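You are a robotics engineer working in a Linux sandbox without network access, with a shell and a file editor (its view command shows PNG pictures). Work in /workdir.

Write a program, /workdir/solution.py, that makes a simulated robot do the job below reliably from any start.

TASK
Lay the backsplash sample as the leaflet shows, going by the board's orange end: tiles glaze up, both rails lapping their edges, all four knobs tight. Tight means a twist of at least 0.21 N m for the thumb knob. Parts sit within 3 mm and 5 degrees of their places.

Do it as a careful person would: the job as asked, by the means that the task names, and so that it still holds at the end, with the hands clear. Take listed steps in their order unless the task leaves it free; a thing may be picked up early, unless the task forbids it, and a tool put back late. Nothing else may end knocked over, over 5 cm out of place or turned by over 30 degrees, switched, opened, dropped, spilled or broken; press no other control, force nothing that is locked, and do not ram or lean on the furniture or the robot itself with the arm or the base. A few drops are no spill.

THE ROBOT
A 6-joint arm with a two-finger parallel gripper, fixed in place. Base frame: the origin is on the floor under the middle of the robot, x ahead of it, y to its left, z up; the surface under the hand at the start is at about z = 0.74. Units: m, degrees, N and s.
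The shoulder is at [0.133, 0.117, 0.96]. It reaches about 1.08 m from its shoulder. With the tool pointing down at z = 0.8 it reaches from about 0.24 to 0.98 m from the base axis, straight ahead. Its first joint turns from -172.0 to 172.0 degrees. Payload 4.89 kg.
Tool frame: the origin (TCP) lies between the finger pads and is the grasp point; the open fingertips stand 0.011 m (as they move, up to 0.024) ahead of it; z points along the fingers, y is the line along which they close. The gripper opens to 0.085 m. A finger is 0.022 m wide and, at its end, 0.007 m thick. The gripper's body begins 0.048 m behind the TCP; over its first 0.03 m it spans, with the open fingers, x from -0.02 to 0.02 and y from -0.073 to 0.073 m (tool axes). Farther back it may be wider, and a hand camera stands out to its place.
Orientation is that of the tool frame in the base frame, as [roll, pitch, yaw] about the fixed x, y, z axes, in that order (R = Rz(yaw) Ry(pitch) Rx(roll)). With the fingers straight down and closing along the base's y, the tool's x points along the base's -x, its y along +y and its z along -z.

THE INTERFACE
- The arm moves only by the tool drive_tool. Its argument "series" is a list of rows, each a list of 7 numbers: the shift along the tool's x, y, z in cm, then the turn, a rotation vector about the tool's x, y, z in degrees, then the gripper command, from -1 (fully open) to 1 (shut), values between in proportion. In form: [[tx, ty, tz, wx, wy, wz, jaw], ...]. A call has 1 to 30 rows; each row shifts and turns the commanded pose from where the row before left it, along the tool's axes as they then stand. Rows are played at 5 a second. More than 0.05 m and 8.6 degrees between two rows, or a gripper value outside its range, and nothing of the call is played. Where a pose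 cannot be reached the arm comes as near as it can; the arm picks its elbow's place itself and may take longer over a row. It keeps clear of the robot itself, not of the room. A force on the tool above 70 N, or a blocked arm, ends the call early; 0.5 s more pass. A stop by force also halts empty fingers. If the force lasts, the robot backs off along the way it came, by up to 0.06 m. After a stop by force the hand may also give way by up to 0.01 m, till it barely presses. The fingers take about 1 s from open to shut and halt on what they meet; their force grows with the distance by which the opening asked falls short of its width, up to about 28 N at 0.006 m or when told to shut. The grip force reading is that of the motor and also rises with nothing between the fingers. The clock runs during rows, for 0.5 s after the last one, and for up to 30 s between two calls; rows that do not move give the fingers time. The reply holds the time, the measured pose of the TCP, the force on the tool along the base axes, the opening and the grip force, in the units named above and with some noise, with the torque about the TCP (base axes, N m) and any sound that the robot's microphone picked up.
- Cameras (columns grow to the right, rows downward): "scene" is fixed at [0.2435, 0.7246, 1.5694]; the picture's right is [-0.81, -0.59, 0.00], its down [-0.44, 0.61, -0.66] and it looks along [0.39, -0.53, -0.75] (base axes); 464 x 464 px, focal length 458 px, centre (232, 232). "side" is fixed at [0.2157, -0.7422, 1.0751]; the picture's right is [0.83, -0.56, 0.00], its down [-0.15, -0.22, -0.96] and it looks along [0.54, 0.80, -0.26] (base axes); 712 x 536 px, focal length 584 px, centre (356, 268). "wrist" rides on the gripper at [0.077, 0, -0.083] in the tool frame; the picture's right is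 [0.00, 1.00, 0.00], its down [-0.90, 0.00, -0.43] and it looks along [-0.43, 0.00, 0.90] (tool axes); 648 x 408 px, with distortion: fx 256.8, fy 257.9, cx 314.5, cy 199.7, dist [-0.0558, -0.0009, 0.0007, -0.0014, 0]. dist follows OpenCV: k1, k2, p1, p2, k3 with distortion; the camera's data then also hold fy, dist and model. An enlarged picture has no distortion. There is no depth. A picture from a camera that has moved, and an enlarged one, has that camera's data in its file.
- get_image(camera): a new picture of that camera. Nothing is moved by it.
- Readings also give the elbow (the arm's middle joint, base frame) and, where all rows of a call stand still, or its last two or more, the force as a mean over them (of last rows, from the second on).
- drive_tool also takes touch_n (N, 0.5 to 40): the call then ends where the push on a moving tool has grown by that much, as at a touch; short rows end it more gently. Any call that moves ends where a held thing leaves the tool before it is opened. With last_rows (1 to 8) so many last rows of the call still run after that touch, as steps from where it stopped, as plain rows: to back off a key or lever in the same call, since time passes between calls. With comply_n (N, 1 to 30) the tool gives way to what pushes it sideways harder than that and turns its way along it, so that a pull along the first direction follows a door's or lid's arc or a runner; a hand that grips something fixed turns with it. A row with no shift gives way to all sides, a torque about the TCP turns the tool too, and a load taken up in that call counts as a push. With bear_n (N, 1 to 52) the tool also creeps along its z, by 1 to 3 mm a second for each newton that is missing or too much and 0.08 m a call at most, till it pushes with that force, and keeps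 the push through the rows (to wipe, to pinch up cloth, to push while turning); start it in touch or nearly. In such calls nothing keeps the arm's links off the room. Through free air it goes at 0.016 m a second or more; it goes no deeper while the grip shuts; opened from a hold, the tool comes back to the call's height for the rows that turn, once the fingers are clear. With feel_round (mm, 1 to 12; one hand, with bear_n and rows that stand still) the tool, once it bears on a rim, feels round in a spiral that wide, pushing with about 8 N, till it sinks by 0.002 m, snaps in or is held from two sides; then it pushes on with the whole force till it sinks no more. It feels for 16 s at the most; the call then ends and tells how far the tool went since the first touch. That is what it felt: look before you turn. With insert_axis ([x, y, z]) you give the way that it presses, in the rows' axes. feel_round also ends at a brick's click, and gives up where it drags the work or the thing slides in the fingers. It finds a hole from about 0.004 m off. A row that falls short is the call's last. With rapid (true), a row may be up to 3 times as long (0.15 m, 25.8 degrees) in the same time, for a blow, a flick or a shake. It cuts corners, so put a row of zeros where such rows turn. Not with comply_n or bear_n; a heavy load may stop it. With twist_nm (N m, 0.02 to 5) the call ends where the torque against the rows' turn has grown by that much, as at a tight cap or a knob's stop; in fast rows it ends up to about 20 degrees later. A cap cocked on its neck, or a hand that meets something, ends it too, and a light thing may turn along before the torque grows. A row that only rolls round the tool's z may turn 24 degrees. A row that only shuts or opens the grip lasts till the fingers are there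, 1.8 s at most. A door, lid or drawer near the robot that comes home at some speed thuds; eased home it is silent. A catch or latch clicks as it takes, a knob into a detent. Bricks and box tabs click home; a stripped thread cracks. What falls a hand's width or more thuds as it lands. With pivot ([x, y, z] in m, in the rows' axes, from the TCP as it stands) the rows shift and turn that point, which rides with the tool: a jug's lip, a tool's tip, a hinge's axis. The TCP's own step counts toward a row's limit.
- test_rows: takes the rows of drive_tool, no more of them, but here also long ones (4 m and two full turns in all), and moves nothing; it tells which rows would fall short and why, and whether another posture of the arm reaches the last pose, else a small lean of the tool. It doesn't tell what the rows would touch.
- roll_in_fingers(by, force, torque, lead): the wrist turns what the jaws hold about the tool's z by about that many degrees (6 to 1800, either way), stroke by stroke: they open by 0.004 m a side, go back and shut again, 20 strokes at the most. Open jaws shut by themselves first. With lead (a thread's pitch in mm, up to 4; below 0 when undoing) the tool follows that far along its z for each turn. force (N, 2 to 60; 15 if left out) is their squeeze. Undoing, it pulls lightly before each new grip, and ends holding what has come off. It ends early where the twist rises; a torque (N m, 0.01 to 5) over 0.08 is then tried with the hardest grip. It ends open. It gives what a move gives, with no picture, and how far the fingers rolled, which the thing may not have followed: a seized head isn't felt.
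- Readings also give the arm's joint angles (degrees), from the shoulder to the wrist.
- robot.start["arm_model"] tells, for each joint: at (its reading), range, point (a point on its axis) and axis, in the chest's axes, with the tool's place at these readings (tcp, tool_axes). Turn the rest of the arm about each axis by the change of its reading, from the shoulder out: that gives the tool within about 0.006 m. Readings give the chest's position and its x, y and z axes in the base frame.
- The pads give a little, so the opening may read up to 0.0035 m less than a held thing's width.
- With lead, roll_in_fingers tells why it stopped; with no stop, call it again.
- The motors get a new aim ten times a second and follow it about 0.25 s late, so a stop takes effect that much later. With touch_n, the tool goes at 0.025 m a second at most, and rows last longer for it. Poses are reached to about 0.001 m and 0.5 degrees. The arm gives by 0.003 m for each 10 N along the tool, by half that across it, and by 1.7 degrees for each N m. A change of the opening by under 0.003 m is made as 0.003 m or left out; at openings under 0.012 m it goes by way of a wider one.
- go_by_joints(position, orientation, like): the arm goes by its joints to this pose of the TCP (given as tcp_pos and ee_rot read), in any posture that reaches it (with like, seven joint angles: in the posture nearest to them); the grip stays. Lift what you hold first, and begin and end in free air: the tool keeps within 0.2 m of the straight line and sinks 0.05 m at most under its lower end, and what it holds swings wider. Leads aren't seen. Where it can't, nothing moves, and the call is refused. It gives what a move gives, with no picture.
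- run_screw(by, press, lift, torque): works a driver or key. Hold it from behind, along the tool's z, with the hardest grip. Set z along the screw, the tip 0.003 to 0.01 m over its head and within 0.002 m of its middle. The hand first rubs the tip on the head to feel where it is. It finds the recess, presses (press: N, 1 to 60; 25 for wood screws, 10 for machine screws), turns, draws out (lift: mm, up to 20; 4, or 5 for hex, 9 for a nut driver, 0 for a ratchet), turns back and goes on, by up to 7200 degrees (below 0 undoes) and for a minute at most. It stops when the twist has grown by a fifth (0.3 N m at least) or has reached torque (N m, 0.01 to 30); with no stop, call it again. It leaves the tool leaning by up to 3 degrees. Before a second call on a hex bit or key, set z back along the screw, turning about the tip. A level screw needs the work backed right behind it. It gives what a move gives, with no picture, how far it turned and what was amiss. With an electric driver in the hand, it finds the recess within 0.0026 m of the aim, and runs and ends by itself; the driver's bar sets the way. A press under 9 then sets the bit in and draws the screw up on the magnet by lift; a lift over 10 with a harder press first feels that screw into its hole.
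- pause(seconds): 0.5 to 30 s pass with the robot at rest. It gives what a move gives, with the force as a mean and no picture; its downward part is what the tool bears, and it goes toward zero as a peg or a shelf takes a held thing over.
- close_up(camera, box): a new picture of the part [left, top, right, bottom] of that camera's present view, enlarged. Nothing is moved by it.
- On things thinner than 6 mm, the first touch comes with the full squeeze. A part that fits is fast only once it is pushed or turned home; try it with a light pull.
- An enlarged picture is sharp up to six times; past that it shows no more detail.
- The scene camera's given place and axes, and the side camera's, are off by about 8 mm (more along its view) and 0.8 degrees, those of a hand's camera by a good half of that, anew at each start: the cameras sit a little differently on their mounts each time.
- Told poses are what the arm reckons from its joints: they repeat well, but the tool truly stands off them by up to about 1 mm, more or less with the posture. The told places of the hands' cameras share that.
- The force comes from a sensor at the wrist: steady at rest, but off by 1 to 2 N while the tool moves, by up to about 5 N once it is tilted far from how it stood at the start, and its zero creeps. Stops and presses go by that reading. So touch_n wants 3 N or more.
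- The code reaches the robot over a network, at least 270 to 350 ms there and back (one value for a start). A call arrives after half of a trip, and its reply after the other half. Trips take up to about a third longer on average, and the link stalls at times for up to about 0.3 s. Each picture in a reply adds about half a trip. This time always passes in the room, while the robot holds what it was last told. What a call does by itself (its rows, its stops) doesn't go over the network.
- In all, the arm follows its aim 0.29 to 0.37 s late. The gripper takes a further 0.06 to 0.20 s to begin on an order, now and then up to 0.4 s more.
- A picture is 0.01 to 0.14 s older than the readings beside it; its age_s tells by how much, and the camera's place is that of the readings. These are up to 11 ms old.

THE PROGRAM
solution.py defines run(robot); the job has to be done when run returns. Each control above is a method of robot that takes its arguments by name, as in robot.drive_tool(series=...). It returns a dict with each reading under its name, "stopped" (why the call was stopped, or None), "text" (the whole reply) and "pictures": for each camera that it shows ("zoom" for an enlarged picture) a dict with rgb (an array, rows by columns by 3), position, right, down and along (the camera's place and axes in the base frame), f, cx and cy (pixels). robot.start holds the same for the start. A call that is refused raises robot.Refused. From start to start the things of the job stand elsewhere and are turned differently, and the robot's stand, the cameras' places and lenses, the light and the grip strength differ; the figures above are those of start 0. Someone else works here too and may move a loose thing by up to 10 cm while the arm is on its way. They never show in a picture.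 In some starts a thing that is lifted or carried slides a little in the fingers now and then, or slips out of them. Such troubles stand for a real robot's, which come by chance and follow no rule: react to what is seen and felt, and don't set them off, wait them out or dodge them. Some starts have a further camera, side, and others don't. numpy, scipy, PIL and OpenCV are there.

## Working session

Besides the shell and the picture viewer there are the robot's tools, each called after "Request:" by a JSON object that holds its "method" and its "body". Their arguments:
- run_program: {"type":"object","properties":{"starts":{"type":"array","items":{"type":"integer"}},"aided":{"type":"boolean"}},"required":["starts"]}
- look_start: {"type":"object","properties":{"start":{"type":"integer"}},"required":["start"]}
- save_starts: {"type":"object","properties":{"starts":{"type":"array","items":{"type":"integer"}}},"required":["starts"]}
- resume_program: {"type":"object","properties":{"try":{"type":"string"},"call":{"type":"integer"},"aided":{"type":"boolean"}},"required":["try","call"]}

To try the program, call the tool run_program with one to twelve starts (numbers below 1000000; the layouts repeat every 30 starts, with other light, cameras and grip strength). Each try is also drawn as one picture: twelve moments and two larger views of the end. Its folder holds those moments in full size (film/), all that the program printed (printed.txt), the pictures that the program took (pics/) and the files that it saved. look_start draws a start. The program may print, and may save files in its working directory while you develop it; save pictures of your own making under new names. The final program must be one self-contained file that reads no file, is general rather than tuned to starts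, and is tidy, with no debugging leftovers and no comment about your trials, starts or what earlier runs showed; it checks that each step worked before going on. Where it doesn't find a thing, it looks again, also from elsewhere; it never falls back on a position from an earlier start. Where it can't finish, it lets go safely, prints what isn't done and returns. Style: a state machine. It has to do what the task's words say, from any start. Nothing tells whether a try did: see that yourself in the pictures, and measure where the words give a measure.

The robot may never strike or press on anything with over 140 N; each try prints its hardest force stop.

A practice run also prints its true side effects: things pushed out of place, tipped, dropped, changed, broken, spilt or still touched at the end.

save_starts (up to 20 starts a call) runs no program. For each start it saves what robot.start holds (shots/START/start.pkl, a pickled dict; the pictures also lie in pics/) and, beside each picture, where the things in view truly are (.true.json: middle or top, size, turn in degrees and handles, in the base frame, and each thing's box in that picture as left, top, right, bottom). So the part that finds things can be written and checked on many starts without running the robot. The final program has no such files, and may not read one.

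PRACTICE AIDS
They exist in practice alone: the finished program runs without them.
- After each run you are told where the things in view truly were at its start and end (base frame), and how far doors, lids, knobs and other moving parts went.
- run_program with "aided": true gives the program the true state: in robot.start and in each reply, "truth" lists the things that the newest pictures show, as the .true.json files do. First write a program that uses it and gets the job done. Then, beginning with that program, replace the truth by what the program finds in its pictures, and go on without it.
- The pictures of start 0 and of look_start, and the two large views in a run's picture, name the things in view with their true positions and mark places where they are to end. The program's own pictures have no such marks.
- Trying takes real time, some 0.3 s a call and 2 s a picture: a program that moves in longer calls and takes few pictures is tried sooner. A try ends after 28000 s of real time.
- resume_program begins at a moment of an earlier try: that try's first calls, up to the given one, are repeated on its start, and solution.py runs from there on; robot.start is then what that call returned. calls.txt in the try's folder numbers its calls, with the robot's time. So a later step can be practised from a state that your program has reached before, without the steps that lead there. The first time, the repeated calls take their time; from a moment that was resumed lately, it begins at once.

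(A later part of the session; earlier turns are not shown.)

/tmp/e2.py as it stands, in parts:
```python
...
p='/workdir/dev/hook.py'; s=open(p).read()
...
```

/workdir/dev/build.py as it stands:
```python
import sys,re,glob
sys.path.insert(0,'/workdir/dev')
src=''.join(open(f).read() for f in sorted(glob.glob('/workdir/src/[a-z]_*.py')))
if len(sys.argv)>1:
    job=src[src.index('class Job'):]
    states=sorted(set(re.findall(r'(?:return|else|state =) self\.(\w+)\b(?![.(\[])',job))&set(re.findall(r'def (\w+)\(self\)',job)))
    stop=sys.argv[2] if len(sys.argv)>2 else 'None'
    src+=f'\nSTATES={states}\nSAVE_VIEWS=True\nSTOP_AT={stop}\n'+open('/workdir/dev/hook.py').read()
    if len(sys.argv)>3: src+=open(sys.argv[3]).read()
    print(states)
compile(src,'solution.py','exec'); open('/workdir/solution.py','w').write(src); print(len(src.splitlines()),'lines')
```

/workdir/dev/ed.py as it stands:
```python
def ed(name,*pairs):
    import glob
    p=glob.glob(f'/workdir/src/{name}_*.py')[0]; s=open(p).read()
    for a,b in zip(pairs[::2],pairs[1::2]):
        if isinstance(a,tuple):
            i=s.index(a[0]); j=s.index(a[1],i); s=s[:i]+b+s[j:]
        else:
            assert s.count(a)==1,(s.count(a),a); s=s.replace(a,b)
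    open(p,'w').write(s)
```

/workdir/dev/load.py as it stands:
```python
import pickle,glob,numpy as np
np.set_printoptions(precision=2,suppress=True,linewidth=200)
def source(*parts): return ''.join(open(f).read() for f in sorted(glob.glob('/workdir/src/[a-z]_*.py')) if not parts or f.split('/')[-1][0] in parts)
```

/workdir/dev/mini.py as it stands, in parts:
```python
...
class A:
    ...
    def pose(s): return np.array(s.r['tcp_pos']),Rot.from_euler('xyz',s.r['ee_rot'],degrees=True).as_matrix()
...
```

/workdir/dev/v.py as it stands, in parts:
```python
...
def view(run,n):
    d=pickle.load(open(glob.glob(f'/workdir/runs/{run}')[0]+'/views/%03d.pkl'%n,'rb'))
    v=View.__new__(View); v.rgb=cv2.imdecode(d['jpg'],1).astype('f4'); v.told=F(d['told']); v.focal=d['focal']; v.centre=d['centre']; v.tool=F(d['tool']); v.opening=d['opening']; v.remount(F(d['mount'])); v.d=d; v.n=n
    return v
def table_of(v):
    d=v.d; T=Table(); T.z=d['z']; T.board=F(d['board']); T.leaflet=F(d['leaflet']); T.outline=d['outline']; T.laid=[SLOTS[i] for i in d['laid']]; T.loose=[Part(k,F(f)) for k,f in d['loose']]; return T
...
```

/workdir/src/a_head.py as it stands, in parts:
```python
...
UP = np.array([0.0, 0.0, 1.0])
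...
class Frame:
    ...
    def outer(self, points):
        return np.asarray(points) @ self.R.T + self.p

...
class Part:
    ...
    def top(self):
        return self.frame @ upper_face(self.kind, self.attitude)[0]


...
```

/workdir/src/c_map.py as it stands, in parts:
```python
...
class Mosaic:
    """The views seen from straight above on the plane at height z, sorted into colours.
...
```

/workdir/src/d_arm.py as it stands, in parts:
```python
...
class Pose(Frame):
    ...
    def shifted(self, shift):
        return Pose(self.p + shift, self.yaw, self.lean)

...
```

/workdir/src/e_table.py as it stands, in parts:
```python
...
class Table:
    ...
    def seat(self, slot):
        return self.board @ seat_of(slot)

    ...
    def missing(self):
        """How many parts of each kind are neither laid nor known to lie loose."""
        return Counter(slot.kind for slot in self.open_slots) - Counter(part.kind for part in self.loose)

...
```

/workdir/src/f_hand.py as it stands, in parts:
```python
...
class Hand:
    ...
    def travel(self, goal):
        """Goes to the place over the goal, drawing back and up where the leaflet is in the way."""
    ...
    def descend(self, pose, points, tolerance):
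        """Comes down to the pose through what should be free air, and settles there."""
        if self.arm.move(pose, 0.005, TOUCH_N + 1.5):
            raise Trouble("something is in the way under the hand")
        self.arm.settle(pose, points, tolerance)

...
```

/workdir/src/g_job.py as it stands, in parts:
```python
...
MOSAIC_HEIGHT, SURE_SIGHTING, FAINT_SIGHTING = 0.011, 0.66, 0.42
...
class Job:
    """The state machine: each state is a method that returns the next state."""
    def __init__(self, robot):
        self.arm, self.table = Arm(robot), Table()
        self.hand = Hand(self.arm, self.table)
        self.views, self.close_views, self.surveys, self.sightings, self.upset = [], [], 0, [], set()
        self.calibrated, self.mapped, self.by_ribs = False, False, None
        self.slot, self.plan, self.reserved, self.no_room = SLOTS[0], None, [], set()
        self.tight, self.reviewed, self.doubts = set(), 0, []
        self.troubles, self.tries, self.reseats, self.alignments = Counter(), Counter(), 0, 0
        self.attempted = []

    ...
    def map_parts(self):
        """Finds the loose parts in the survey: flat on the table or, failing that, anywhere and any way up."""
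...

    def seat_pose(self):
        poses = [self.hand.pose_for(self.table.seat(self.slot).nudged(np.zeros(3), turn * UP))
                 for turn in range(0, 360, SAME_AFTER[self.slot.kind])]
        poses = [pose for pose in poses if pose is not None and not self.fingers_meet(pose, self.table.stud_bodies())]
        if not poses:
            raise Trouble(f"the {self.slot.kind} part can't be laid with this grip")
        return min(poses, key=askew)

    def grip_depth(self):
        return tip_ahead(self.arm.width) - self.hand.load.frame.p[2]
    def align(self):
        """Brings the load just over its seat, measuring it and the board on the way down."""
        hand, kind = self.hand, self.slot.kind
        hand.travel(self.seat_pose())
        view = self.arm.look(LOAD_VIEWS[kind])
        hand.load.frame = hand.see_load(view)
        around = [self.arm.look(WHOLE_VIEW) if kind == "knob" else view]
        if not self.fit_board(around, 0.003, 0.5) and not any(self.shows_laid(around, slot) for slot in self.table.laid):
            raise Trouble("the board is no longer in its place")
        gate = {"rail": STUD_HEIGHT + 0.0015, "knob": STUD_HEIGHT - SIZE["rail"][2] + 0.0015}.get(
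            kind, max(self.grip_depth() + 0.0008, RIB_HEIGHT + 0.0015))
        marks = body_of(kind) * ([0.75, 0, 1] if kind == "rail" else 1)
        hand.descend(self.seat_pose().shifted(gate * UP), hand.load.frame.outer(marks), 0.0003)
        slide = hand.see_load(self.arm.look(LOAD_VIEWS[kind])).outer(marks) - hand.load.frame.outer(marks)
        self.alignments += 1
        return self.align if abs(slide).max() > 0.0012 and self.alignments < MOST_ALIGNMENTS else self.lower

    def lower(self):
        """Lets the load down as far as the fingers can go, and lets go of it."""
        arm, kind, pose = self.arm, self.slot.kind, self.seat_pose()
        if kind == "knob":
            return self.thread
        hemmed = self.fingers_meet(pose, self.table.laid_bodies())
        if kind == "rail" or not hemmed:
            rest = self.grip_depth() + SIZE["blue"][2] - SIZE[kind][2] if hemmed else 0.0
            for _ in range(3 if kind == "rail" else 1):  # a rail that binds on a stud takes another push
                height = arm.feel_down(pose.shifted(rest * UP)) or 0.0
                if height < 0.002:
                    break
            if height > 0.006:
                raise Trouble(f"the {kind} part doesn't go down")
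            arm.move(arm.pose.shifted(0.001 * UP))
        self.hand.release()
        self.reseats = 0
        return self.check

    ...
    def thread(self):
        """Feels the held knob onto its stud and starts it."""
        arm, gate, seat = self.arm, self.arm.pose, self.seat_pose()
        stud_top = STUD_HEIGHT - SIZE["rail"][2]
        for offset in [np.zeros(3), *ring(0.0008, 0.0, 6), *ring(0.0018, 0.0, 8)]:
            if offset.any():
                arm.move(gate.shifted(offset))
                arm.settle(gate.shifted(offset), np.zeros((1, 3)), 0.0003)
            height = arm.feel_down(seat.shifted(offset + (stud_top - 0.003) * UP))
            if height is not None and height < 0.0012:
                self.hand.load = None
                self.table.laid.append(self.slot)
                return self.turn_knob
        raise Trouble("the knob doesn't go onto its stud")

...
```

```bash
cd /workdir && cp -r src src_bak8 && python - <<'E'
import sys; sys.path.insert(0,'dev')
from ed import ed
ed('g','''            mosaic = Mosaic(self.views + self.close_views * on_board, table.z + MOSAIC_HEIGHT + rise, covers, black)
''','''            views = self.views + (self.close_views if on_board and "knob" in table.missing() else [])
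            mosaic = Mosaic(views, table.z + MOSAIC_HEIGHT + rise, covers, black)
''')
ed('c','if score > 0.48]','if score > 0.44]')
E
python dev/build.py dev "lambda J: False" && time OMP_NUM_THREADS=1 python dev/t23.py
```

```text
['align', 'approach', 'calibrate', 'check', 'check_knob', 'choose', 'drag', 'find_board', 'finish', 'give_up', 'inspect', 'lower', 'make_plan', 'map_parts', 'measure_board', 'park', 'pick', 'pull_board', 'recover', 'review', 'shove', 'survey', 'thread', 'turn_knob']
2072 lines
025_start189 66 none of 2
025_start189 79 rank 1 7 0.753
025_start189 296 none of 0
025_start189 314 none of 0
025_start183 381 rank 1 2 0.818
025_start183 397 rank 2 1 0.791
025_start183 413 rank 2 1 0.791
025_start194 341 rank 1 3 0.818
025_start194 370 rank 1 2 0.818
025_start194 392 rank 1 4 0.818
023_start165 386 rank 1 4 0.818
023_start165 408 rank 1 5 0.818
023_start165 427 rank 2 2 0.786
025_start199 118 rank 1 1 0.787
025_start199 128 rank 1 1 0.787
025_start199 138 rank 1 1 0.787
023_start177 231 rank 5 14 0.805
023_start177 261 rank 4 12 0.78
023_start177 282 rank 2 19 0.797
023_start167 23 rank 1 5 0.776
023_start167 33 rank 1 2 0.776
real	1m21.994s
user	2m30.502s
sys	0m4.246s
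```

```bash
cd /workdir && grep -n -i -B12 -A6 "refused" runs/025_start203/log.txt | cut -c1-220 | head -60
```

```text
567- 1992.5 make_plan 10 white call 820
568- 1992.5     plan white [0.672, -0.296, 0.753] 0.004 [-0.0, 0.0, 12.3] None []
569- 1992.5 approach 10 white call 820
570- 1992.5 pick 10 white call 820
571- 2000.0     fit white v [253] sup 1.00 d [0.19, -0.05, 0.0] [0.0, -0.0, 0.03] at [0.6718, -0.2963, 0.7526] 45.1
572- 2003.3     settle [0.09, -0.24, -0.79] max 0.34
573- 2008.0     picked white [-0.0, 0.0, 12.3] up [0.0, 0.0, 1.0] w 0.0499 [-0.0, 0.0, 12.6]
574- 2008.0 align 10 white call 826
575- 2014.2     fit white v [254] sup 0.99 d [1.01, -0.31, -0.0] [-0.0, 0.0, -0.03] at [0.6631, -0.0135, 0.8085] -91.0
576- 2014.2     fit board v [254] sup 1.00 d [-0.09, 0.07, -0.0] [-0.0, 0.0, -0.06] at [0.7193, 0.0517, 0.7596] -91.2
577- 2020.4 TROUBLE align something is in the way under the hand w 0.0499
578- 2020.4 recover 10 white call 829
579: 2022.4 TROUBLE recover a move was refused: row 1 steps farther than a row can; nothing moved w 0.0499
580- 2022.4 recover 10 white call 831
581- 2033.1     feel 17.0 xy [0.1, -0.0] F [0.1, 1.2, 1.1] T [-0.15, -0.04, 0.01]
582- 2040.6     feel 16.7 xy [0.4, -1.1] F [-0.2, 0.5, 1.0] T [-0.07, -0.11, -0.03]
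583- 2044.2 survey 10 white call 838
584- 2076.2 find_board 10 white call 855
585- 2076.2 measure_board 10 white call 855
```

```bash
cd /workdir && sed -n '826,833p' runs/025_start203/calls.txt | cut -c1-900; sed -n '586,625p' runs/025_start203/log.txt | cut -c1-200
```

```text
826 2008.0 s drive_tool
827 2014.2 s drive_tool
828 2014.6 s close_up
829 2020.4 s drive_tool
830 2022.4 s drive_tool
831 2025.4 s drive_tool
832 2029.8 s drive_tool
833 2033.1 s drive_tool
 2086.7     fit board v [263, 264] sup 1.00 d [-0.87, 0.6, 0.0] [0.0, 0.0, -0.19] at [0.7192, 0.0517, 0.7596] -91.2
 2086.7     fit board v [263, 264] sup 1.00 d [-0.01, -0.0, 0.0] [0.0, 0.0, -0.0] at [0.7192, 0.0517, 0.7596] -91.2
 2086.7 map_parts 10 white call 859
 2086.7     loose [('rail', [0.656, 0.296, 0.757], 180), ('knob', [0.54, 0.204, 0.757], 0), ('knob', [0.506, 0.086, 0.757], 0), ('white', [0.772, -0.22, 0.753], 86), ('knob', [0.496, -0.058, 0.757], 0
 2086.7     cpu 21.3
 2086.7 choose 10 white call 859
 2086.7 make_plan 10 white call 859
 2086.7     plan white [0.772, -0.22, 0.753] 0.010 [-12.0, 0.0, 12.3] None []
 2086.7 inspect 10 white call 859
 2120.9     search white v [265, 266, 267] sup 0.92 from [0.772, -0.22, 0.753] 86 to [0.7671, -0.2187, 0.7673] 89.6 up [0.29, 0.01, 0.96] low -0.0
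 2120.9     fit rail v [265, 266, 267] sup 1.00 d [-0.73, -1.96, -0.0] [-0.0, -0.0, 0.11] at [0.6553, -0.194, 0.7566] 0.1
 2120.9     cpu 4.6
 2120.9 choose 10 white call 865
 2120.9 make_plan 10 white call 865
 2120.9     plan white [0.767, -0.219, 0.767] 0.010 [-12.0, 0.0, 12.3] None []
 2120.9 approach 10 white call 865
 2120.9 pick 10 white call 865
 2133.5     fit white v [268] sup 0.99 d [-0.13, 0.29, -0.0] [-0.0, 0.0, 0.11] at [0.7669, -0.2188, 0.7673] 89.7
 2138.5     settle [-0.17, 0.27, 0.14] max 0.50
 2144.9     picked white [-12.0, 0.0, 12.3] up [0.0, 0.0, 1.0] w 0.0499 [12.0, -0.0, 12.2]
 2144.9 park 10 white call 873
 2155.5     feel -0.02 xy [0.4, -0.1] F [-0.7, 0.8, 0.9] T [-0.21, -0.05, -0.06]
 2159.2 choose 10 white call 878
 2159.2 make_plan 10 white call 878
 2159.2     plan white [0.768, -0.296, 0.753] 0.003 [-0.0, 0.0, 12.3] None []
 2159.2 inspect 10 white call 878
 2174.0     search white v [269, 270, 271] sup 0.86 from [0.768, -0.296, 0.753] 90 to [0.7682, -0.2955, 0.7526] 89.9 up [-0.0, -0.0, 1.0] low 0.0
 2174.0     fit rail v [269, 270, 271] sup 1.00 d [0.04, -0.04, -0.0] [0.0, 0.0, -0.07] at [0.6553, -0.194, 0.7566] 0.0
 2174.0     cpu 5.5
 2174.0 choose 10 white call 885
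 2174.0 make_plan 10 white call 885
 2174.0     plan white [0.768, -0.296, 0.753] 0.003 [-0.0, 0.0, 12.3] None []
 2174.0 approach 10 white call 885
 2174.0 pick 10 white call 885
 2186.9     fit white v [272] sup 1.00 d [-0.25, 0.33, -0.0] [-0.0, -0.0, -0.05] at [0.7679, -0.2958, 0.7526] 89.9
 2201.2     settle [0.38, 0.16, -0.09] max 0.60
 2206.0     picked white [-0.0, 0.0, 12.3] up [0.0, 0.0, 1.0] w 0.0499 [0.0, -0.0, 12.7]
 2206.0 align 10 white call 898
 2211.0     fit white v [273] sup 1.00 d [0.22, 0.05, -0.0] [0.0, -0.0, -0.18] at [0.6622, -0.0128, 0.8075] 88.5
 2211.0     fit board v [273] sup 0.98 d [0.03, -0.01, -0.0] [-0.0, 0.0, -0.06] at [0.7192, 0.0517, 0.7596] -91.3
```

```bash
cd /workdir && grep -n -A14 "map_parts" runs/025_start189/log.txt | awk -F: '$1>200' | cut -c1-170 | sed -n '1,5p'; grep -n "TROUBLE\|DROP\|drop" runs/025_start189/log.txt | cut -c1-160 | head -40; cat dev/v.py | head -70
```

```text
21-   82.6 pick 0 liner call 35
22-   88.5     fit liner v [14] sup 1.00 d [-0.33, -0.64, -0.0] [0.0, 0.0, 0.26] at [0.6537, 0.2664, 0.7533] 76.0
23-   94.7     settle [-0.17, 0.13, -0.27] max 0.29
34-  148.8     loose [('blue', [0.964, -0.212, 0.753], 80), ('white', [0.624, -0.316, 0.753], 76), ('white', [0.652, -0.18, 0.753], 0), ('white', [0.688, 0.492, 0.753], 1
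35-  148.8     cpu 10.4
26:  103.0 TROUBLE align DEVDROP liner at [0.715, 0.223, 0.824] w 0.0279
109:  372.1 TROUBLE align DEVDROP blue at [0.896, -0.066, 0.821] w 0.0619
158:  547.7 TROUBLE make_plan no blue part shows w 0.0
174:  614.5 TROUBLE make_plan no blue part shows w 0.0853
221:  789.4 TROUBLE align DEVDROP blue at [0.825, 0.046, 0.821] w 0.0619
332: 1111.8 TROUBLE align DEVDROP green at [0.852, 0.118, 0.821] w 0.0626
433: 1417.0 TROUBLE align DEVDROP white at [0.854, 0.183, 0.82] w 0.0626
468: 1547.5 TROUBLE align DEVDROP white at [0.761, 0.351, 0.821] w 0.0626
657: 2248.4 TROUBLE align DEVDROP rail at [0.767, -0.065, 0.827] w 0.0469
782: 2684.0 TROUBLE make_plan no rail part shows w 0.0853
819: 2806.6 TROUBLE inspect the rail part isn't where it was seen w 0.0853
875: 3014.7 TROUBLE align DEVDROP rail at [0.728, 0.097, 0.827] w 0.0459
952: 3285.6 TROUBLE align DEVDROP knob at [0.712, 0.273, 0.827] w 0.0415
1038: 3761.5 TROUBLE align DEVDROP knob at [0.739, 0.008, 0.832] w 0.0394
1087: 4081.7 TROUBLE align DEVDROP knob at [0.802, 0.21, 0.833] w 0.0411
1174: 4556.7 TROUBLE align DEVDROP knob at [0.661, 0.053, 0.833] w 0.0411
import sys; sys.path.insert(0,'/workdir/dev')
from load import *
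import re,os
exec(source())
def F(x): return None if x is None else Frame(*x)
def view(run,n):
    d=pickle.load(open(glob.glob(f'/workdir/runs/{run}')[0]+'/views/%03d.pkl'%n,'rb'))
    v=View.__new__(View); v.rgb=cv2.imdecode(d['jpg'],1).astype('f4'); v.told=F(d['told']); v.focal=d['focal']; v.centre=d['centre']; v.tool=F(d['tool']); v.opening=d['opening']; v.remount(F(d['mount'])); v.d=d; v.n=n
    return v
def table_of(v):
    d=v.d; T=Table(); T.z=d['z']; T.board=F(d['board']); T.leaflet=F(d['leaflet']); T.outline=d['outline']; T.laid=[SLOTS[i] for i in d['laid']]; T.loose=[Part(k,F(f)) for k,f in d['loose']]; return T
def logged(run):
    out=[]
    for l in open(glob.glob(f'/workdir/runs/{run}')[0]+'/log.txt'):
        m=re.search(r'fit (best )?(\w+) v (\[.*?\]) sup (\S+) .* at (\[.*?\]) (\S+)',l)
        if m: out.append((m[2],eval(m[3]),float(m[4]),level(*eval(m[5]),float(m[6])),bool(m[1])))
    return out
def draw(v,f,kind,sc=1.,covers=(),crop=None):
    e=board_edges(f.inner(v.eye.p)) if kind=='board' else part_edges(kind,f.inner(v.eye.p))
    im=cv2.resize(v.rgb.astype('u1'),None,fx=sc,fy=sc,interpolation=cv2.INTER_CUBIC)
    P,A,O,_,W,_S=measure_edges(v,v.clear_mask(covers),f,e,.0012)
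    if len(P):
      for p,o,w in zip(v.project(P),O,W): cv2.circle(im,tuple(np.round((p+.5)*sc-.5).astype(int)),1,(255,255,0) if w>.1 and abs(o)<.0006 else (255,0,0),-1)
    if crop:
        c=(v.project(f.p)*sc).astype(int); x0=int(np.clip(c[0]-crop[0]//2,0,im.shape[1]-crop[0])); y0=int(np.clip(c[1]-crop[1]//2,0,im.shape[0]-crop[1])); im=im[y0:y0+crop[1],x0:x0+crop[0]].copy()
    cv2.putText(im,f'{v.n} {kind}',(4,14),0,.5,(0,255,255),1)
    return im
def sheet(ims,cols,out='/tmp/m.png'):
    h=max(i.shape[0] for i in ims); w=max(i.shape[1] for i in ims); M=np.zeros((h*((len(ims)+cols-1)//cols),w*cols,3),'u1')
    for k,i in enumerate(ims): M[k//cols*h:k//cols*h+i.shape[0],k%cols*w:k%cols*w+i.shape[1]]=i
    cv2.imwrite(out,M[...,::-1])
if __name__=='__main__':
    # v.py cols scale cropw croph run:n[:kind] ...
    cols,sc,cw,ch=int(sys.argv[1]),float(sys.argv[2]),int(sys.argv[3]),int(sys.argv[4]); ims=[]
    for a in sys.argv[5:]:
        run,ns,*k=a.split(':')
        for n in map(int,ns.split(',')):
            v=view(run,n); c=[x for x in logged(run) if n in x[1] and (not k or x[0]==k[0])]
            ims.append(draw(v,c[0][3],c[0][0],sc,crop=(cw,ch) if cw else None) if c else cv2.resize(v.rgb.astype('u1'),None,fx=sc,fy=sc))
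    sheet(ims,cols)
```

```bash
cd /workdir && python - <<'E'
import sys; sys.path.insert(0,'dev')
from ed import ed
ed('f','''        """Comes down to the pose through what should be free air, and settles there."""
''','''        """Comes down to the pose through what should be free air, and settles there."""
        if abs(pose.yaw - self.arm.pose.yaw) > 1:
            self.travel(pose)
''')
ed('g','''        hand.descend(self.seat_pose().shifted(gate * UP), hand.load.frame.outer(marks), 0.0003)
''','''        self.seating = self.seat_pose(lambda pose: abs(pose.yaw - self.arm.pose.yaw))
        hand.descend(self.seating.shifted(gate * UP), hand.load.frame.outer(marks), 0.0003)
''',
'''        hand.travel(self.seat_pose())
''','''        hand.travel(self.seat_pose(askew))
''',
'''    def seat_pose(self):
''','''    def seat_pose(self, cost):
        """The cheapest of the tool's poses that put the load in its seat."""
''',
'return min(poses, key=askew)\n\n    def grip_depth','return min(poses, key=cost)\n\n    def grip_depth',
'self.arm, self.slot.kind, self.seat_pose()','self.arm, self.slot.kind, self.seating',
'self.arm, self.arm.pose, self.seat_pose()','self.arm, self.arm.pose, self.seating',
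'self.attempted = []','self.attempted, self.seating = [], None')
E
grep -n "seat_pose" -r dev/*.py src/*.py | cut -c1-150; python dev/build.py dev "lambda J: False" >/dev/null; sed -n '770,832p' runs/025_start189/log.txt | cut -c1-200
cat > /tmp/t.py <<'E'
import sys; sys.path.insert(0,'/workdir/dev')
from v import *
run='025_start189'
for n in (296,314):
    J=Job.__new__(Job); J.views=[view(run,k) for k in range(n-8,n)]; J.close_views=[view(run,n),view(run,n+1)]; J.table=T=table_of(view(run,n+1)); J.map_parts()
    print(n,len(T.laid),[(p.kind,p.top.p.round(3).tolist(),round(p.top.angle)) for p in T.loose if p.kind=='rail'])
    print([(round(s,2),p.top.p.round(3).tolist()) for s,p in J.sightings if p.kind=='rail'])
E
python /tmp/t.py
```

```text
dev/sim.py:71:        s.hand.travel(s.seat_pose()); s.hand.release()
src/g_job.py:289:    def seat_pose(self, cost):
src/g_job.py:304:        hand.travel(self.seat_pose(askew))
src/g_job.py:313:        self.seating = self.seat_pose(lambda pose: abs(pose.yaw - self.arm.pose.yaw))
 2639.8     plan rail [0.796, -0.052, 0.761] 0.082 [0.0, 0.0, 14.3] [-0.0, -32.0, 0.0] []
 2639.8 approach 12 rail call 1066
 2639.8 drag 12 rail call 1066
 2639.8     tip pose [0.795, -0.06, 0.783] yaw 3 lean [0.0, 0.0] shift [-0.0, -32.0, 0.0]
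 2661.3     feel 1.11 xy [0.5, -0.3] F [-0.6, -1.5, 1.0] T [0.22, -0.1, 0.0]
 2666.4 choose 12 rail call 1072
 2666.4 make_plan 12 rail call 1072
 2666.4 inspect 12 rail call 1072
 2684.0     search rail v [302, 303, 304, 305] sup 0.12 from [0.796, -0.084, 0.761] 3 to [0.7918, -0.0742, 0.8085] 3.3 up [0.12, -0.06, 0.99] low 31.1
 2684.0     cpu 8.4
 2684.0 choose 12 rail call 1081
 2684.0 make_plan 12 rail call 1081
 2684.0 TROUBLE make_plan no rail part shows w 0.0853
 2684.0 recover 12 rail call 1081
 2694.8 survey 12 rail call 1082
 2725.0 find_board 12 rail call 1098
 2725.0 measure_board 12 rail call 1098
 2737.7     fit board v [314, 315] sup 0.76 d [-0.19, -0.07, 0.0] [-0.0, 0.0, 0.02] at [0.8288, 0.1445, 0.7603] -86.5
 2737.7     fit board v [314, 315] sup 0.76 d [-0.0, -0.0, 0.0] [-0.0, 0.0, -0.0] at [0.8288, 0.1445, 0.7603] -86.5
 2737.7 map_parts 12 rail call 1102
 2737.7     loose [('knob', [0.602, 0.062, 0.757], 0), ('knob', [0.646, 0.118, 0.757], 0), ('rail', [0.8, -0.052, 0.757], 3), ('knob', [0.574, 0.26, 0.757], 0), ('knob', [0.588, 0.33, 0.757], 0)] leaf
 2737.7 choose 12 rail call 1102
 2737.7 review 12 rail call 1102
 2745.8     fit board v [316, 317] sup 1.00 d [-0.07, 0.03, 0.0] [0.0, 0.0, -0.04] at [0.8288, 0.1446, 0.7603] -86.6
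 2745.8     fit blue v [316, 317] sup 1.00 d [0.46, 0.26, 0.0] [0.0, -0.0, 0.11] at [0.8235, 0.237, 0.7733] -86.5
 2745.8     fit blue v [316, 317] sup 1.00 d [0.8, 0.86, 0.0] [0.0, 0.0, -0.32] at [0.8352, 0.051, 0.7733] -86.9
 2745.8     fit green v [316, 317] sup 0.83 d [0.82, -0.78, 0.0] [0.0, 0.0, -0.14] at [0.7692, 0.2058, 0.7733] -86.7
 2745.8     fit green v [316, 317] sup 1.00 d [-1.2, -0.58, 0.0] [-0.0, 0.0, 0.43] at [0.809, -0.0055, 0.7733] 3.8
 2745.8     fit white v [316, 317] sup 0.85 d [-0.07, -0.45, -0.0] [-0.0, -0.0, 0.47] at [0.7925, 0.2902, 0.7733] 3.9
 2745.8     fit white v [316, 317] sup 1.00 d [1.04, 0.21, 0.0] [-0.0, 0.0, 0.18] at [0.778, 0.0749, 0.7733] -86.4
 2745.8     fit rail v [316, 317] sup 0.95 d [-0.39, 0.41, -0.0] [-0.0, 0.0, -0.08] at [0.9202, 0.1496, 0.7773] 93.3
 2745.8 choose 12 rail call 1106
 2745.8 make_plan 12 rail call 1106
 2745.8     plan rail [0.8, -0.052, 0.757] 0.102 [-40.0, 0.0, 14.3] [-0.0, -32.0, 0.0] []
 2745.8 inspect 12 rail call 1106
 2762.1     search rail v [318, 319, 320, 321] sup 0.93 from [0.8, -0.052, 0.757] 3 to [0.7965, -0.0523, 0.7573] 3.5 up [-0.0, 0.0, 1.0] low 0.0
 2762.1     cpu 10.1
 2762.1 choose 12 rail call 1114
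 2762.1 make_plan 12 rail call 1114
 2762.1     plan rail [0.796, -0.052, 0.757] 0.102 [-40.0, 0.0, 14.3] [11.0, -30.0, 0.0] []
 2762.1 approach 12 rail call 1114
 2762.1 drag 12 rail call 1114
 2762.1     tip pose [0.807, -0.06, 0.781] yaw 4 lean [0.0, 0.0] shift [10.9, -30.1, 0.0]
 2783.6     feel 1.9 xy [0.4, 0.1] F [0.0, -0.8, 0.7] T [0.16, -0.01, -0.02]
 2788.8 choose 12 rail call 1120
 2788.8 make_plan 12 rail call 1120
 2788.8     plan rail [0.807, -0.082, 0.757] 0.021 [-40.0, 0.0, 14.3] None []
 2788.8 inspect 12 rail call 1120
 2806.6     search rail v [322, 323, 324, 325] sup 0.19 from [0.807, -0.082, 0.757] 4 to [0.7937, -0.073, 0.8008] 3.5 up [-0.01, -0.22, 0.98] low 41.7
 2806.6 TROUBLE inspect the rail part isn't where it was seen w 0.0853
 2806.6     cpu 11.7
 2806.6 recover 12 rail call 1129
 2820.5 survey 12 rail call 1130
 2850.4 find_board 12 rail call 1146
 2850.4 measure_board 12 rail call 1146
 2862.9     fit board v [334, 335] sup 0.77 d [0.25, 0.03, 0.0] [-0.0, 0.0, 0.06] at [0.8288, 0.1443, 0.7603] -86.5
 2862.9     fit board v [334, 335] sup 0.77 d [0.01, 0.0, 0.0] [-0.0, 0.0, 0.0] at [0.8288, 0.1443, 0.7603] -86.5
 2862.9 map_parts 12 rail call 1150
 2862.9     loose [('knob', [0.574, 0.262, 0.757], 0), ('knob', [0.602, 0.062, 0.757], 0), ('knob', [0.644, 0.118, 0.757], 0), ('knob', [0.588, 0.33, 0.757], 0), ('rail', [0.8, -0.052, 0.757], 5)] lea
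 2862.9 choose 12 rail call 1150
 2862.9 review 12 rail call 1150
 2871.0     fit board v [336, 337] sup 1.00 d [-0.14, 0.05, 0.0] [-0.0, 0.0, 0.01] at [0.8289, 0.1445, 0.7603] -86.5
 2871.0     fit blue v [336, 337] sup 1.00 d [0.22, 0.3, 0.0] [0.0, -0.0, 0.13] at [0.8235, 0.2371, 0.7733] -86.4
296 12 [('rail', [0.8, -0.052, 0.757], 5)]
[]
314 12 [('rail', [0.8, -0.052, 0.757], 3)]
[]
```

```bash
cd /workdir && sed -n '657,769p;838,876p' runs/025_start189/log.txt | grep -v "fit \(blue\|green\|white\|board\)\|cpu\|choose\|make_plan\|approach" | cut -c1-190
```

```text
 2248.4 TROUBLE align DEVDROP rail at [0.767, -0.065, 0.827] w 0.0469
 2248.4 recover 11 rail call 914
 2250.4 survey 11 rail call 915
 2282.0 find_board 11 rail call 932
 2282.0 measure_board 11 rail call 932
 2294.1 map_parts 11 rail call 936
 2294.1     loose [('knob', [0.602, 0.062, 0.757], 0), ('knob', [0.572, 0.26, 0.757], 0), ('knob', [0.588, 0.33, 0.757], 0), ('knob', [0.644, 0.118, 0.757], 0), ('rail', [0.804, -0.072, 0.75
 2294.1 review 11 rail call 936
 2322.1     fit liner v [263, 264] sup 1.00 d [-0.76, 0.01, 0.0] [0.0, -0.0, -0.04] at [0.8283, 0.1431, 0.7733] 3.5
 2322.1     plan rail [0.8, 0.388, 0.757] 0.021 [40.0, -0.0, 14.3] None []
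 2322.1 inspect 11 rail call 940
 2339.5     search rail v [265, 266, 267, 268] sup 0.88 from [0.8, 0.388, 0.757] 180 to [0.7976, 0.3879, 0.7573] 179.4 up [-0.0, 0.0, 1.0] low -0.0
 2339.5     plan rail [0.798, 0.388, 0.757] 0.021 [40.0, -0.0, 14.3] None []
 2339.5 pick 11 rail call 948
 2358.4     fit rail v [269] sup 1.00 d [-0.43, -0.02, -0.0] [0.0, 0.0, 0.05] at [0.798, 0.3879, 0.7573] 179.4
 2366.0     settle [0.42, -0.12, -0.15] max 0.56
 2370.1     picked rail [40.0, -0.0, 14.3] up [0.0, 0.0, 1.0] w 0.0343 [-40.0, 0.0, 14.6]
 2370.1 align 11 rail call 957
 2374.8     fit rail v [270] sup 1.00 d [-0.09, -0.26, 0.0] [-0.0, -0.0, 0.37] at [0.9197, 0.1482, 0.8119] 93.8
 2392.5     settle [-0.02, 0.33, 0.07] max 0.55
 2392.5     fit rail v [271] sup 1.00 d [-0.15, -0.04, 0.0] [-0.0, -0.0, -0.09] at [0.9209, 0.149, 0.8069] 93.3
 2392.5 lower 11 rail call 971
 2398.4     feel 0.01 xy [0.1, 0.2] F [0.0, -1.4, 0.8] T [0.29, -0.06, 0.04]
 2401.4 check 11 rail call 975
 2412.1     fit rail v [272, 273] sup 1.00 d [-0.16, -0.06, -0.0] [-0.0, -0.0, -0.07] at [0.921, 0.1487, 0.7773] 93.5
 2423.8     feel -0.5 xy [-0.6, -0.3] F [0.1, -1.0, 0.8] T [0.17, -0.01, 0.0]
 2431.5     feel -0.6 xy [0.1, 0.3] F [-0.2, -1.4, 0.6] T [0.23, -0.05, 0.01]
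 2431.5 review 11 rail call 988
 2442.4     fit rail v [274, 275] sup 0.97 d [0.54, 0.5, -0.0] [-0.0, 0.0, -0.13] at [0.9203, 0.1493, 0.7773] 93.5
 2442.4     plan rail [0.804, -0.072, 0.757] 0.079 [-40.0, 0.0, 14.3] [3.0, -8.0, 0.0] []
 2442.4 inspect 12 rail call 994
 2458.8     search rail v [276, 277, 278, 279] sup 0.90 from [0.804, -0.072, 0.757] 10 to [0.7988, -0.0717, 0.7573] 10.2 up [-0.0, 0.0, 1.0] low 0.0
 2458.8     plan rail [0.799, -0.072, 0.757] 0.079 [-40.0, 0.0, 14.3] [-0.0, -8.0, 0.0] []
 2458.8 drag 12 rail call 1002
 2458.8     tip pose [0.794, -0.081, 0.781] yaw 10 lean [0.0, 0.0] shift [-0.0, -8.0, 0.0]
 2481.7     feel 1.6 xy [-0.1, -0.5] F [-1.0, -0.9, 2.7] T [0.13, -0.09, -0.01]
 2485.7     plan rail [0.799, -0.08, 0.757] 0.021 [-40.0, 0.0, 14.3] None []
 2485.7 inspect 12 rail call 1008
 2503.2     search rail v [280, 281, 282, 283] sup 0.91 from [0.799, -0.08, 0.757] 10 to [0.7989, -0.0727, 0.7573] 9.6 up [-0.0, 0.0, 1.0] low 0.0
 2503.2     plan rail [0.799, -0.073, 0.757] 0.079 [-40.0, 0.0, 14.3] [-3.0, -8.0, 0.0] []
 2503.2 drag 12 rail call 1017
 2503.2     tip pose [0.784, -0.084, 0.781] yaw 10 lean [0.0, 0.0] shift [-2.7, -7.5, 0.0]
 2525.9     feel 1.8 xy [0.5, -0.1] F [0.1, -1.3, 0.6] T [0.2, 0.0, -0.03]
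 2529.8     plan rail [0.796, -0.08, 0.757] 0.021 [-40.0, 0.0, 14.3] None []
 2529.8 inspect 12 rail call 1023
 2547.6     search rail v [284, 285, 286, 287] sup 0.89 from [0.796, -0.08, 0.757] 10 to [0.7992, -0.0738, 0.7573] 9.1 up [-0.0, 0.0, 1.0] low 0.0
 2547.6     plan rail [0.799, -0.074, 0.757] 0.079 [-40.0, 0.0, 14.3] [-3.0, -8.0, 0.0] []
 2547.6 shove 12 rail call 1032
 2547.6     tip pose [0.811, -0.115, 0.776] yaw 104 lean [-9.0, -8.0] shift [-9.5, 59.2, 0.0]
 2572.0     settle [0.41, -0.34, 0.21] max 0.54
 2577.6 survey 12 rail call 1037
 2611.2 find_board 12 rail call 1054
 2611.2 measure_board 12 rail call 1054
 2622.7 map_parts 12 rail call 1058
 2622.7     loose [('knob', [0.572, 0.262, 0.757], 0), ('knob', [0.588, 0.33, 0.757], 0), ('knob', [0.602, 0.06, 0.757], 0), ('knob', [0.646, 0.118, 0.757], 0), ('rail', [0.8, -0.052, 0.757]
 2622.7     plan rail [0.8, -0.052, 0.757] 0.102 [-40.0, 0.0, 14.3] [-11.0, -30.0, 0.0] []
 2622.7 inspect 12 rail call 1058
 2639.8     search rail v [298, 299, 300, 301] sup 0.87 from [0.8, -0.052, 0.757] 5 to [0.7961, -0.052, 0.7615] 3.5 up [-0.0, 0.31, 0.95] low -0.4
 2871.0     fit rail v [336, 337] sup 0.96 d [-0.4, 0.55, -0.0] [-0.0, 0.0, -0.11] at [0.9202, 0.1496, 0.7773] 93.4
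 2871.0     plan rail [0.8, -0.052, 0.757] 0.102 [-40.0, 0.0, 14.3] [-11.0, -30.0, 0.0] []
 2871.0 inspect 12 rail call 1154
 2887.5     search rail v [338, 339, 340, 341] sup 0.91 from [0.8, -0.052, 0.757] 5 to [0.7967, -0.0523, 0.7573] 3.4 up [-0.0, -0.0, 1.0] low 0.0
 2887.5     plan rail [0.797, -0.052, 0.757] 0.102 [-40.0, 0.0, 14.3] [11.0, -30.0, 0.0] []
 2887.5 shove 12 rail call 1162
 2887.5     tip pose [0.993, -0.058, 0.776] yaw -4 lean [-1.0, -12.0] shift [-59.9, -3.6, 0.0]
 2912.4     settle [-0.45, 0.19, -0.17] max 0.49
 2918.9 survey 12 rail call 1167
 2951.3 find_board 12 rail call 1184
 2951.3 measure_board 12 rail call 1184
 2963.5 map_parts 12 rail call 1188
 2963.5     loose [('knob', [0.572, 0.262, 0.757], 0), ('knob', [0.588, 0.332, 0.757], 0), ('knob', [0.602, 0.062, 0.757], 0), ('rail', [0.76, -0.056, 0.757], 5), ('knob', [0.646, 0.118, 0.7
 2963.5     plan rail [0.76, -0.056, 0.757] 0.087 [-40.0, 0.0, 14.3] [-15.0, -5.0, 0.0] []
 2963.5 inspect 12 rail call 1188
 2981.3     search rail v [352, 353, 354, 355] sup 0.87 from [0.76, -0.056, 0.757] 5 to [0.7558, -0.0549, 0.7573] 3.4 up [-0.0, 0.0, 1.0] low 0.0
 2981.3     plan rail [0.756, -0.055, 0.757] 0.020 [-40.0, 0.0, 14.3] None []
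 2981.3 pick 12 rail call 1196
 2999.7     fit rail v [356] sup 0.88 d [-0.51, 0.07, 0.0] [0.0, 0.0, 0.14] at [0.7553, -0.0549, 0.7573] 3.5
 3005.6     settle [0.13, -0.06, 0.45] max 0.25
 3009.7     picked rail [-40.0, 0.0, 14.3] up [0.0, 0.0, 1.0] w 0.034 [-40.0, 0.0, 14.3]
 3009.7 align 12 rail call 1204
 3014.7 TROUBLE align DEVDROP rail at [0.728, 0.097, 0.827] w 0.0459
 3014.7 recover 12 rail call 1205
```

```bash
cd /workdir && python dev/v.py 2 0.7 0 0 025_start189:318,319,322,323 && python -c "
from PIL import Image; print(Image.open('/tmp/m.png').size)"
```

```text
(908, 576)
```

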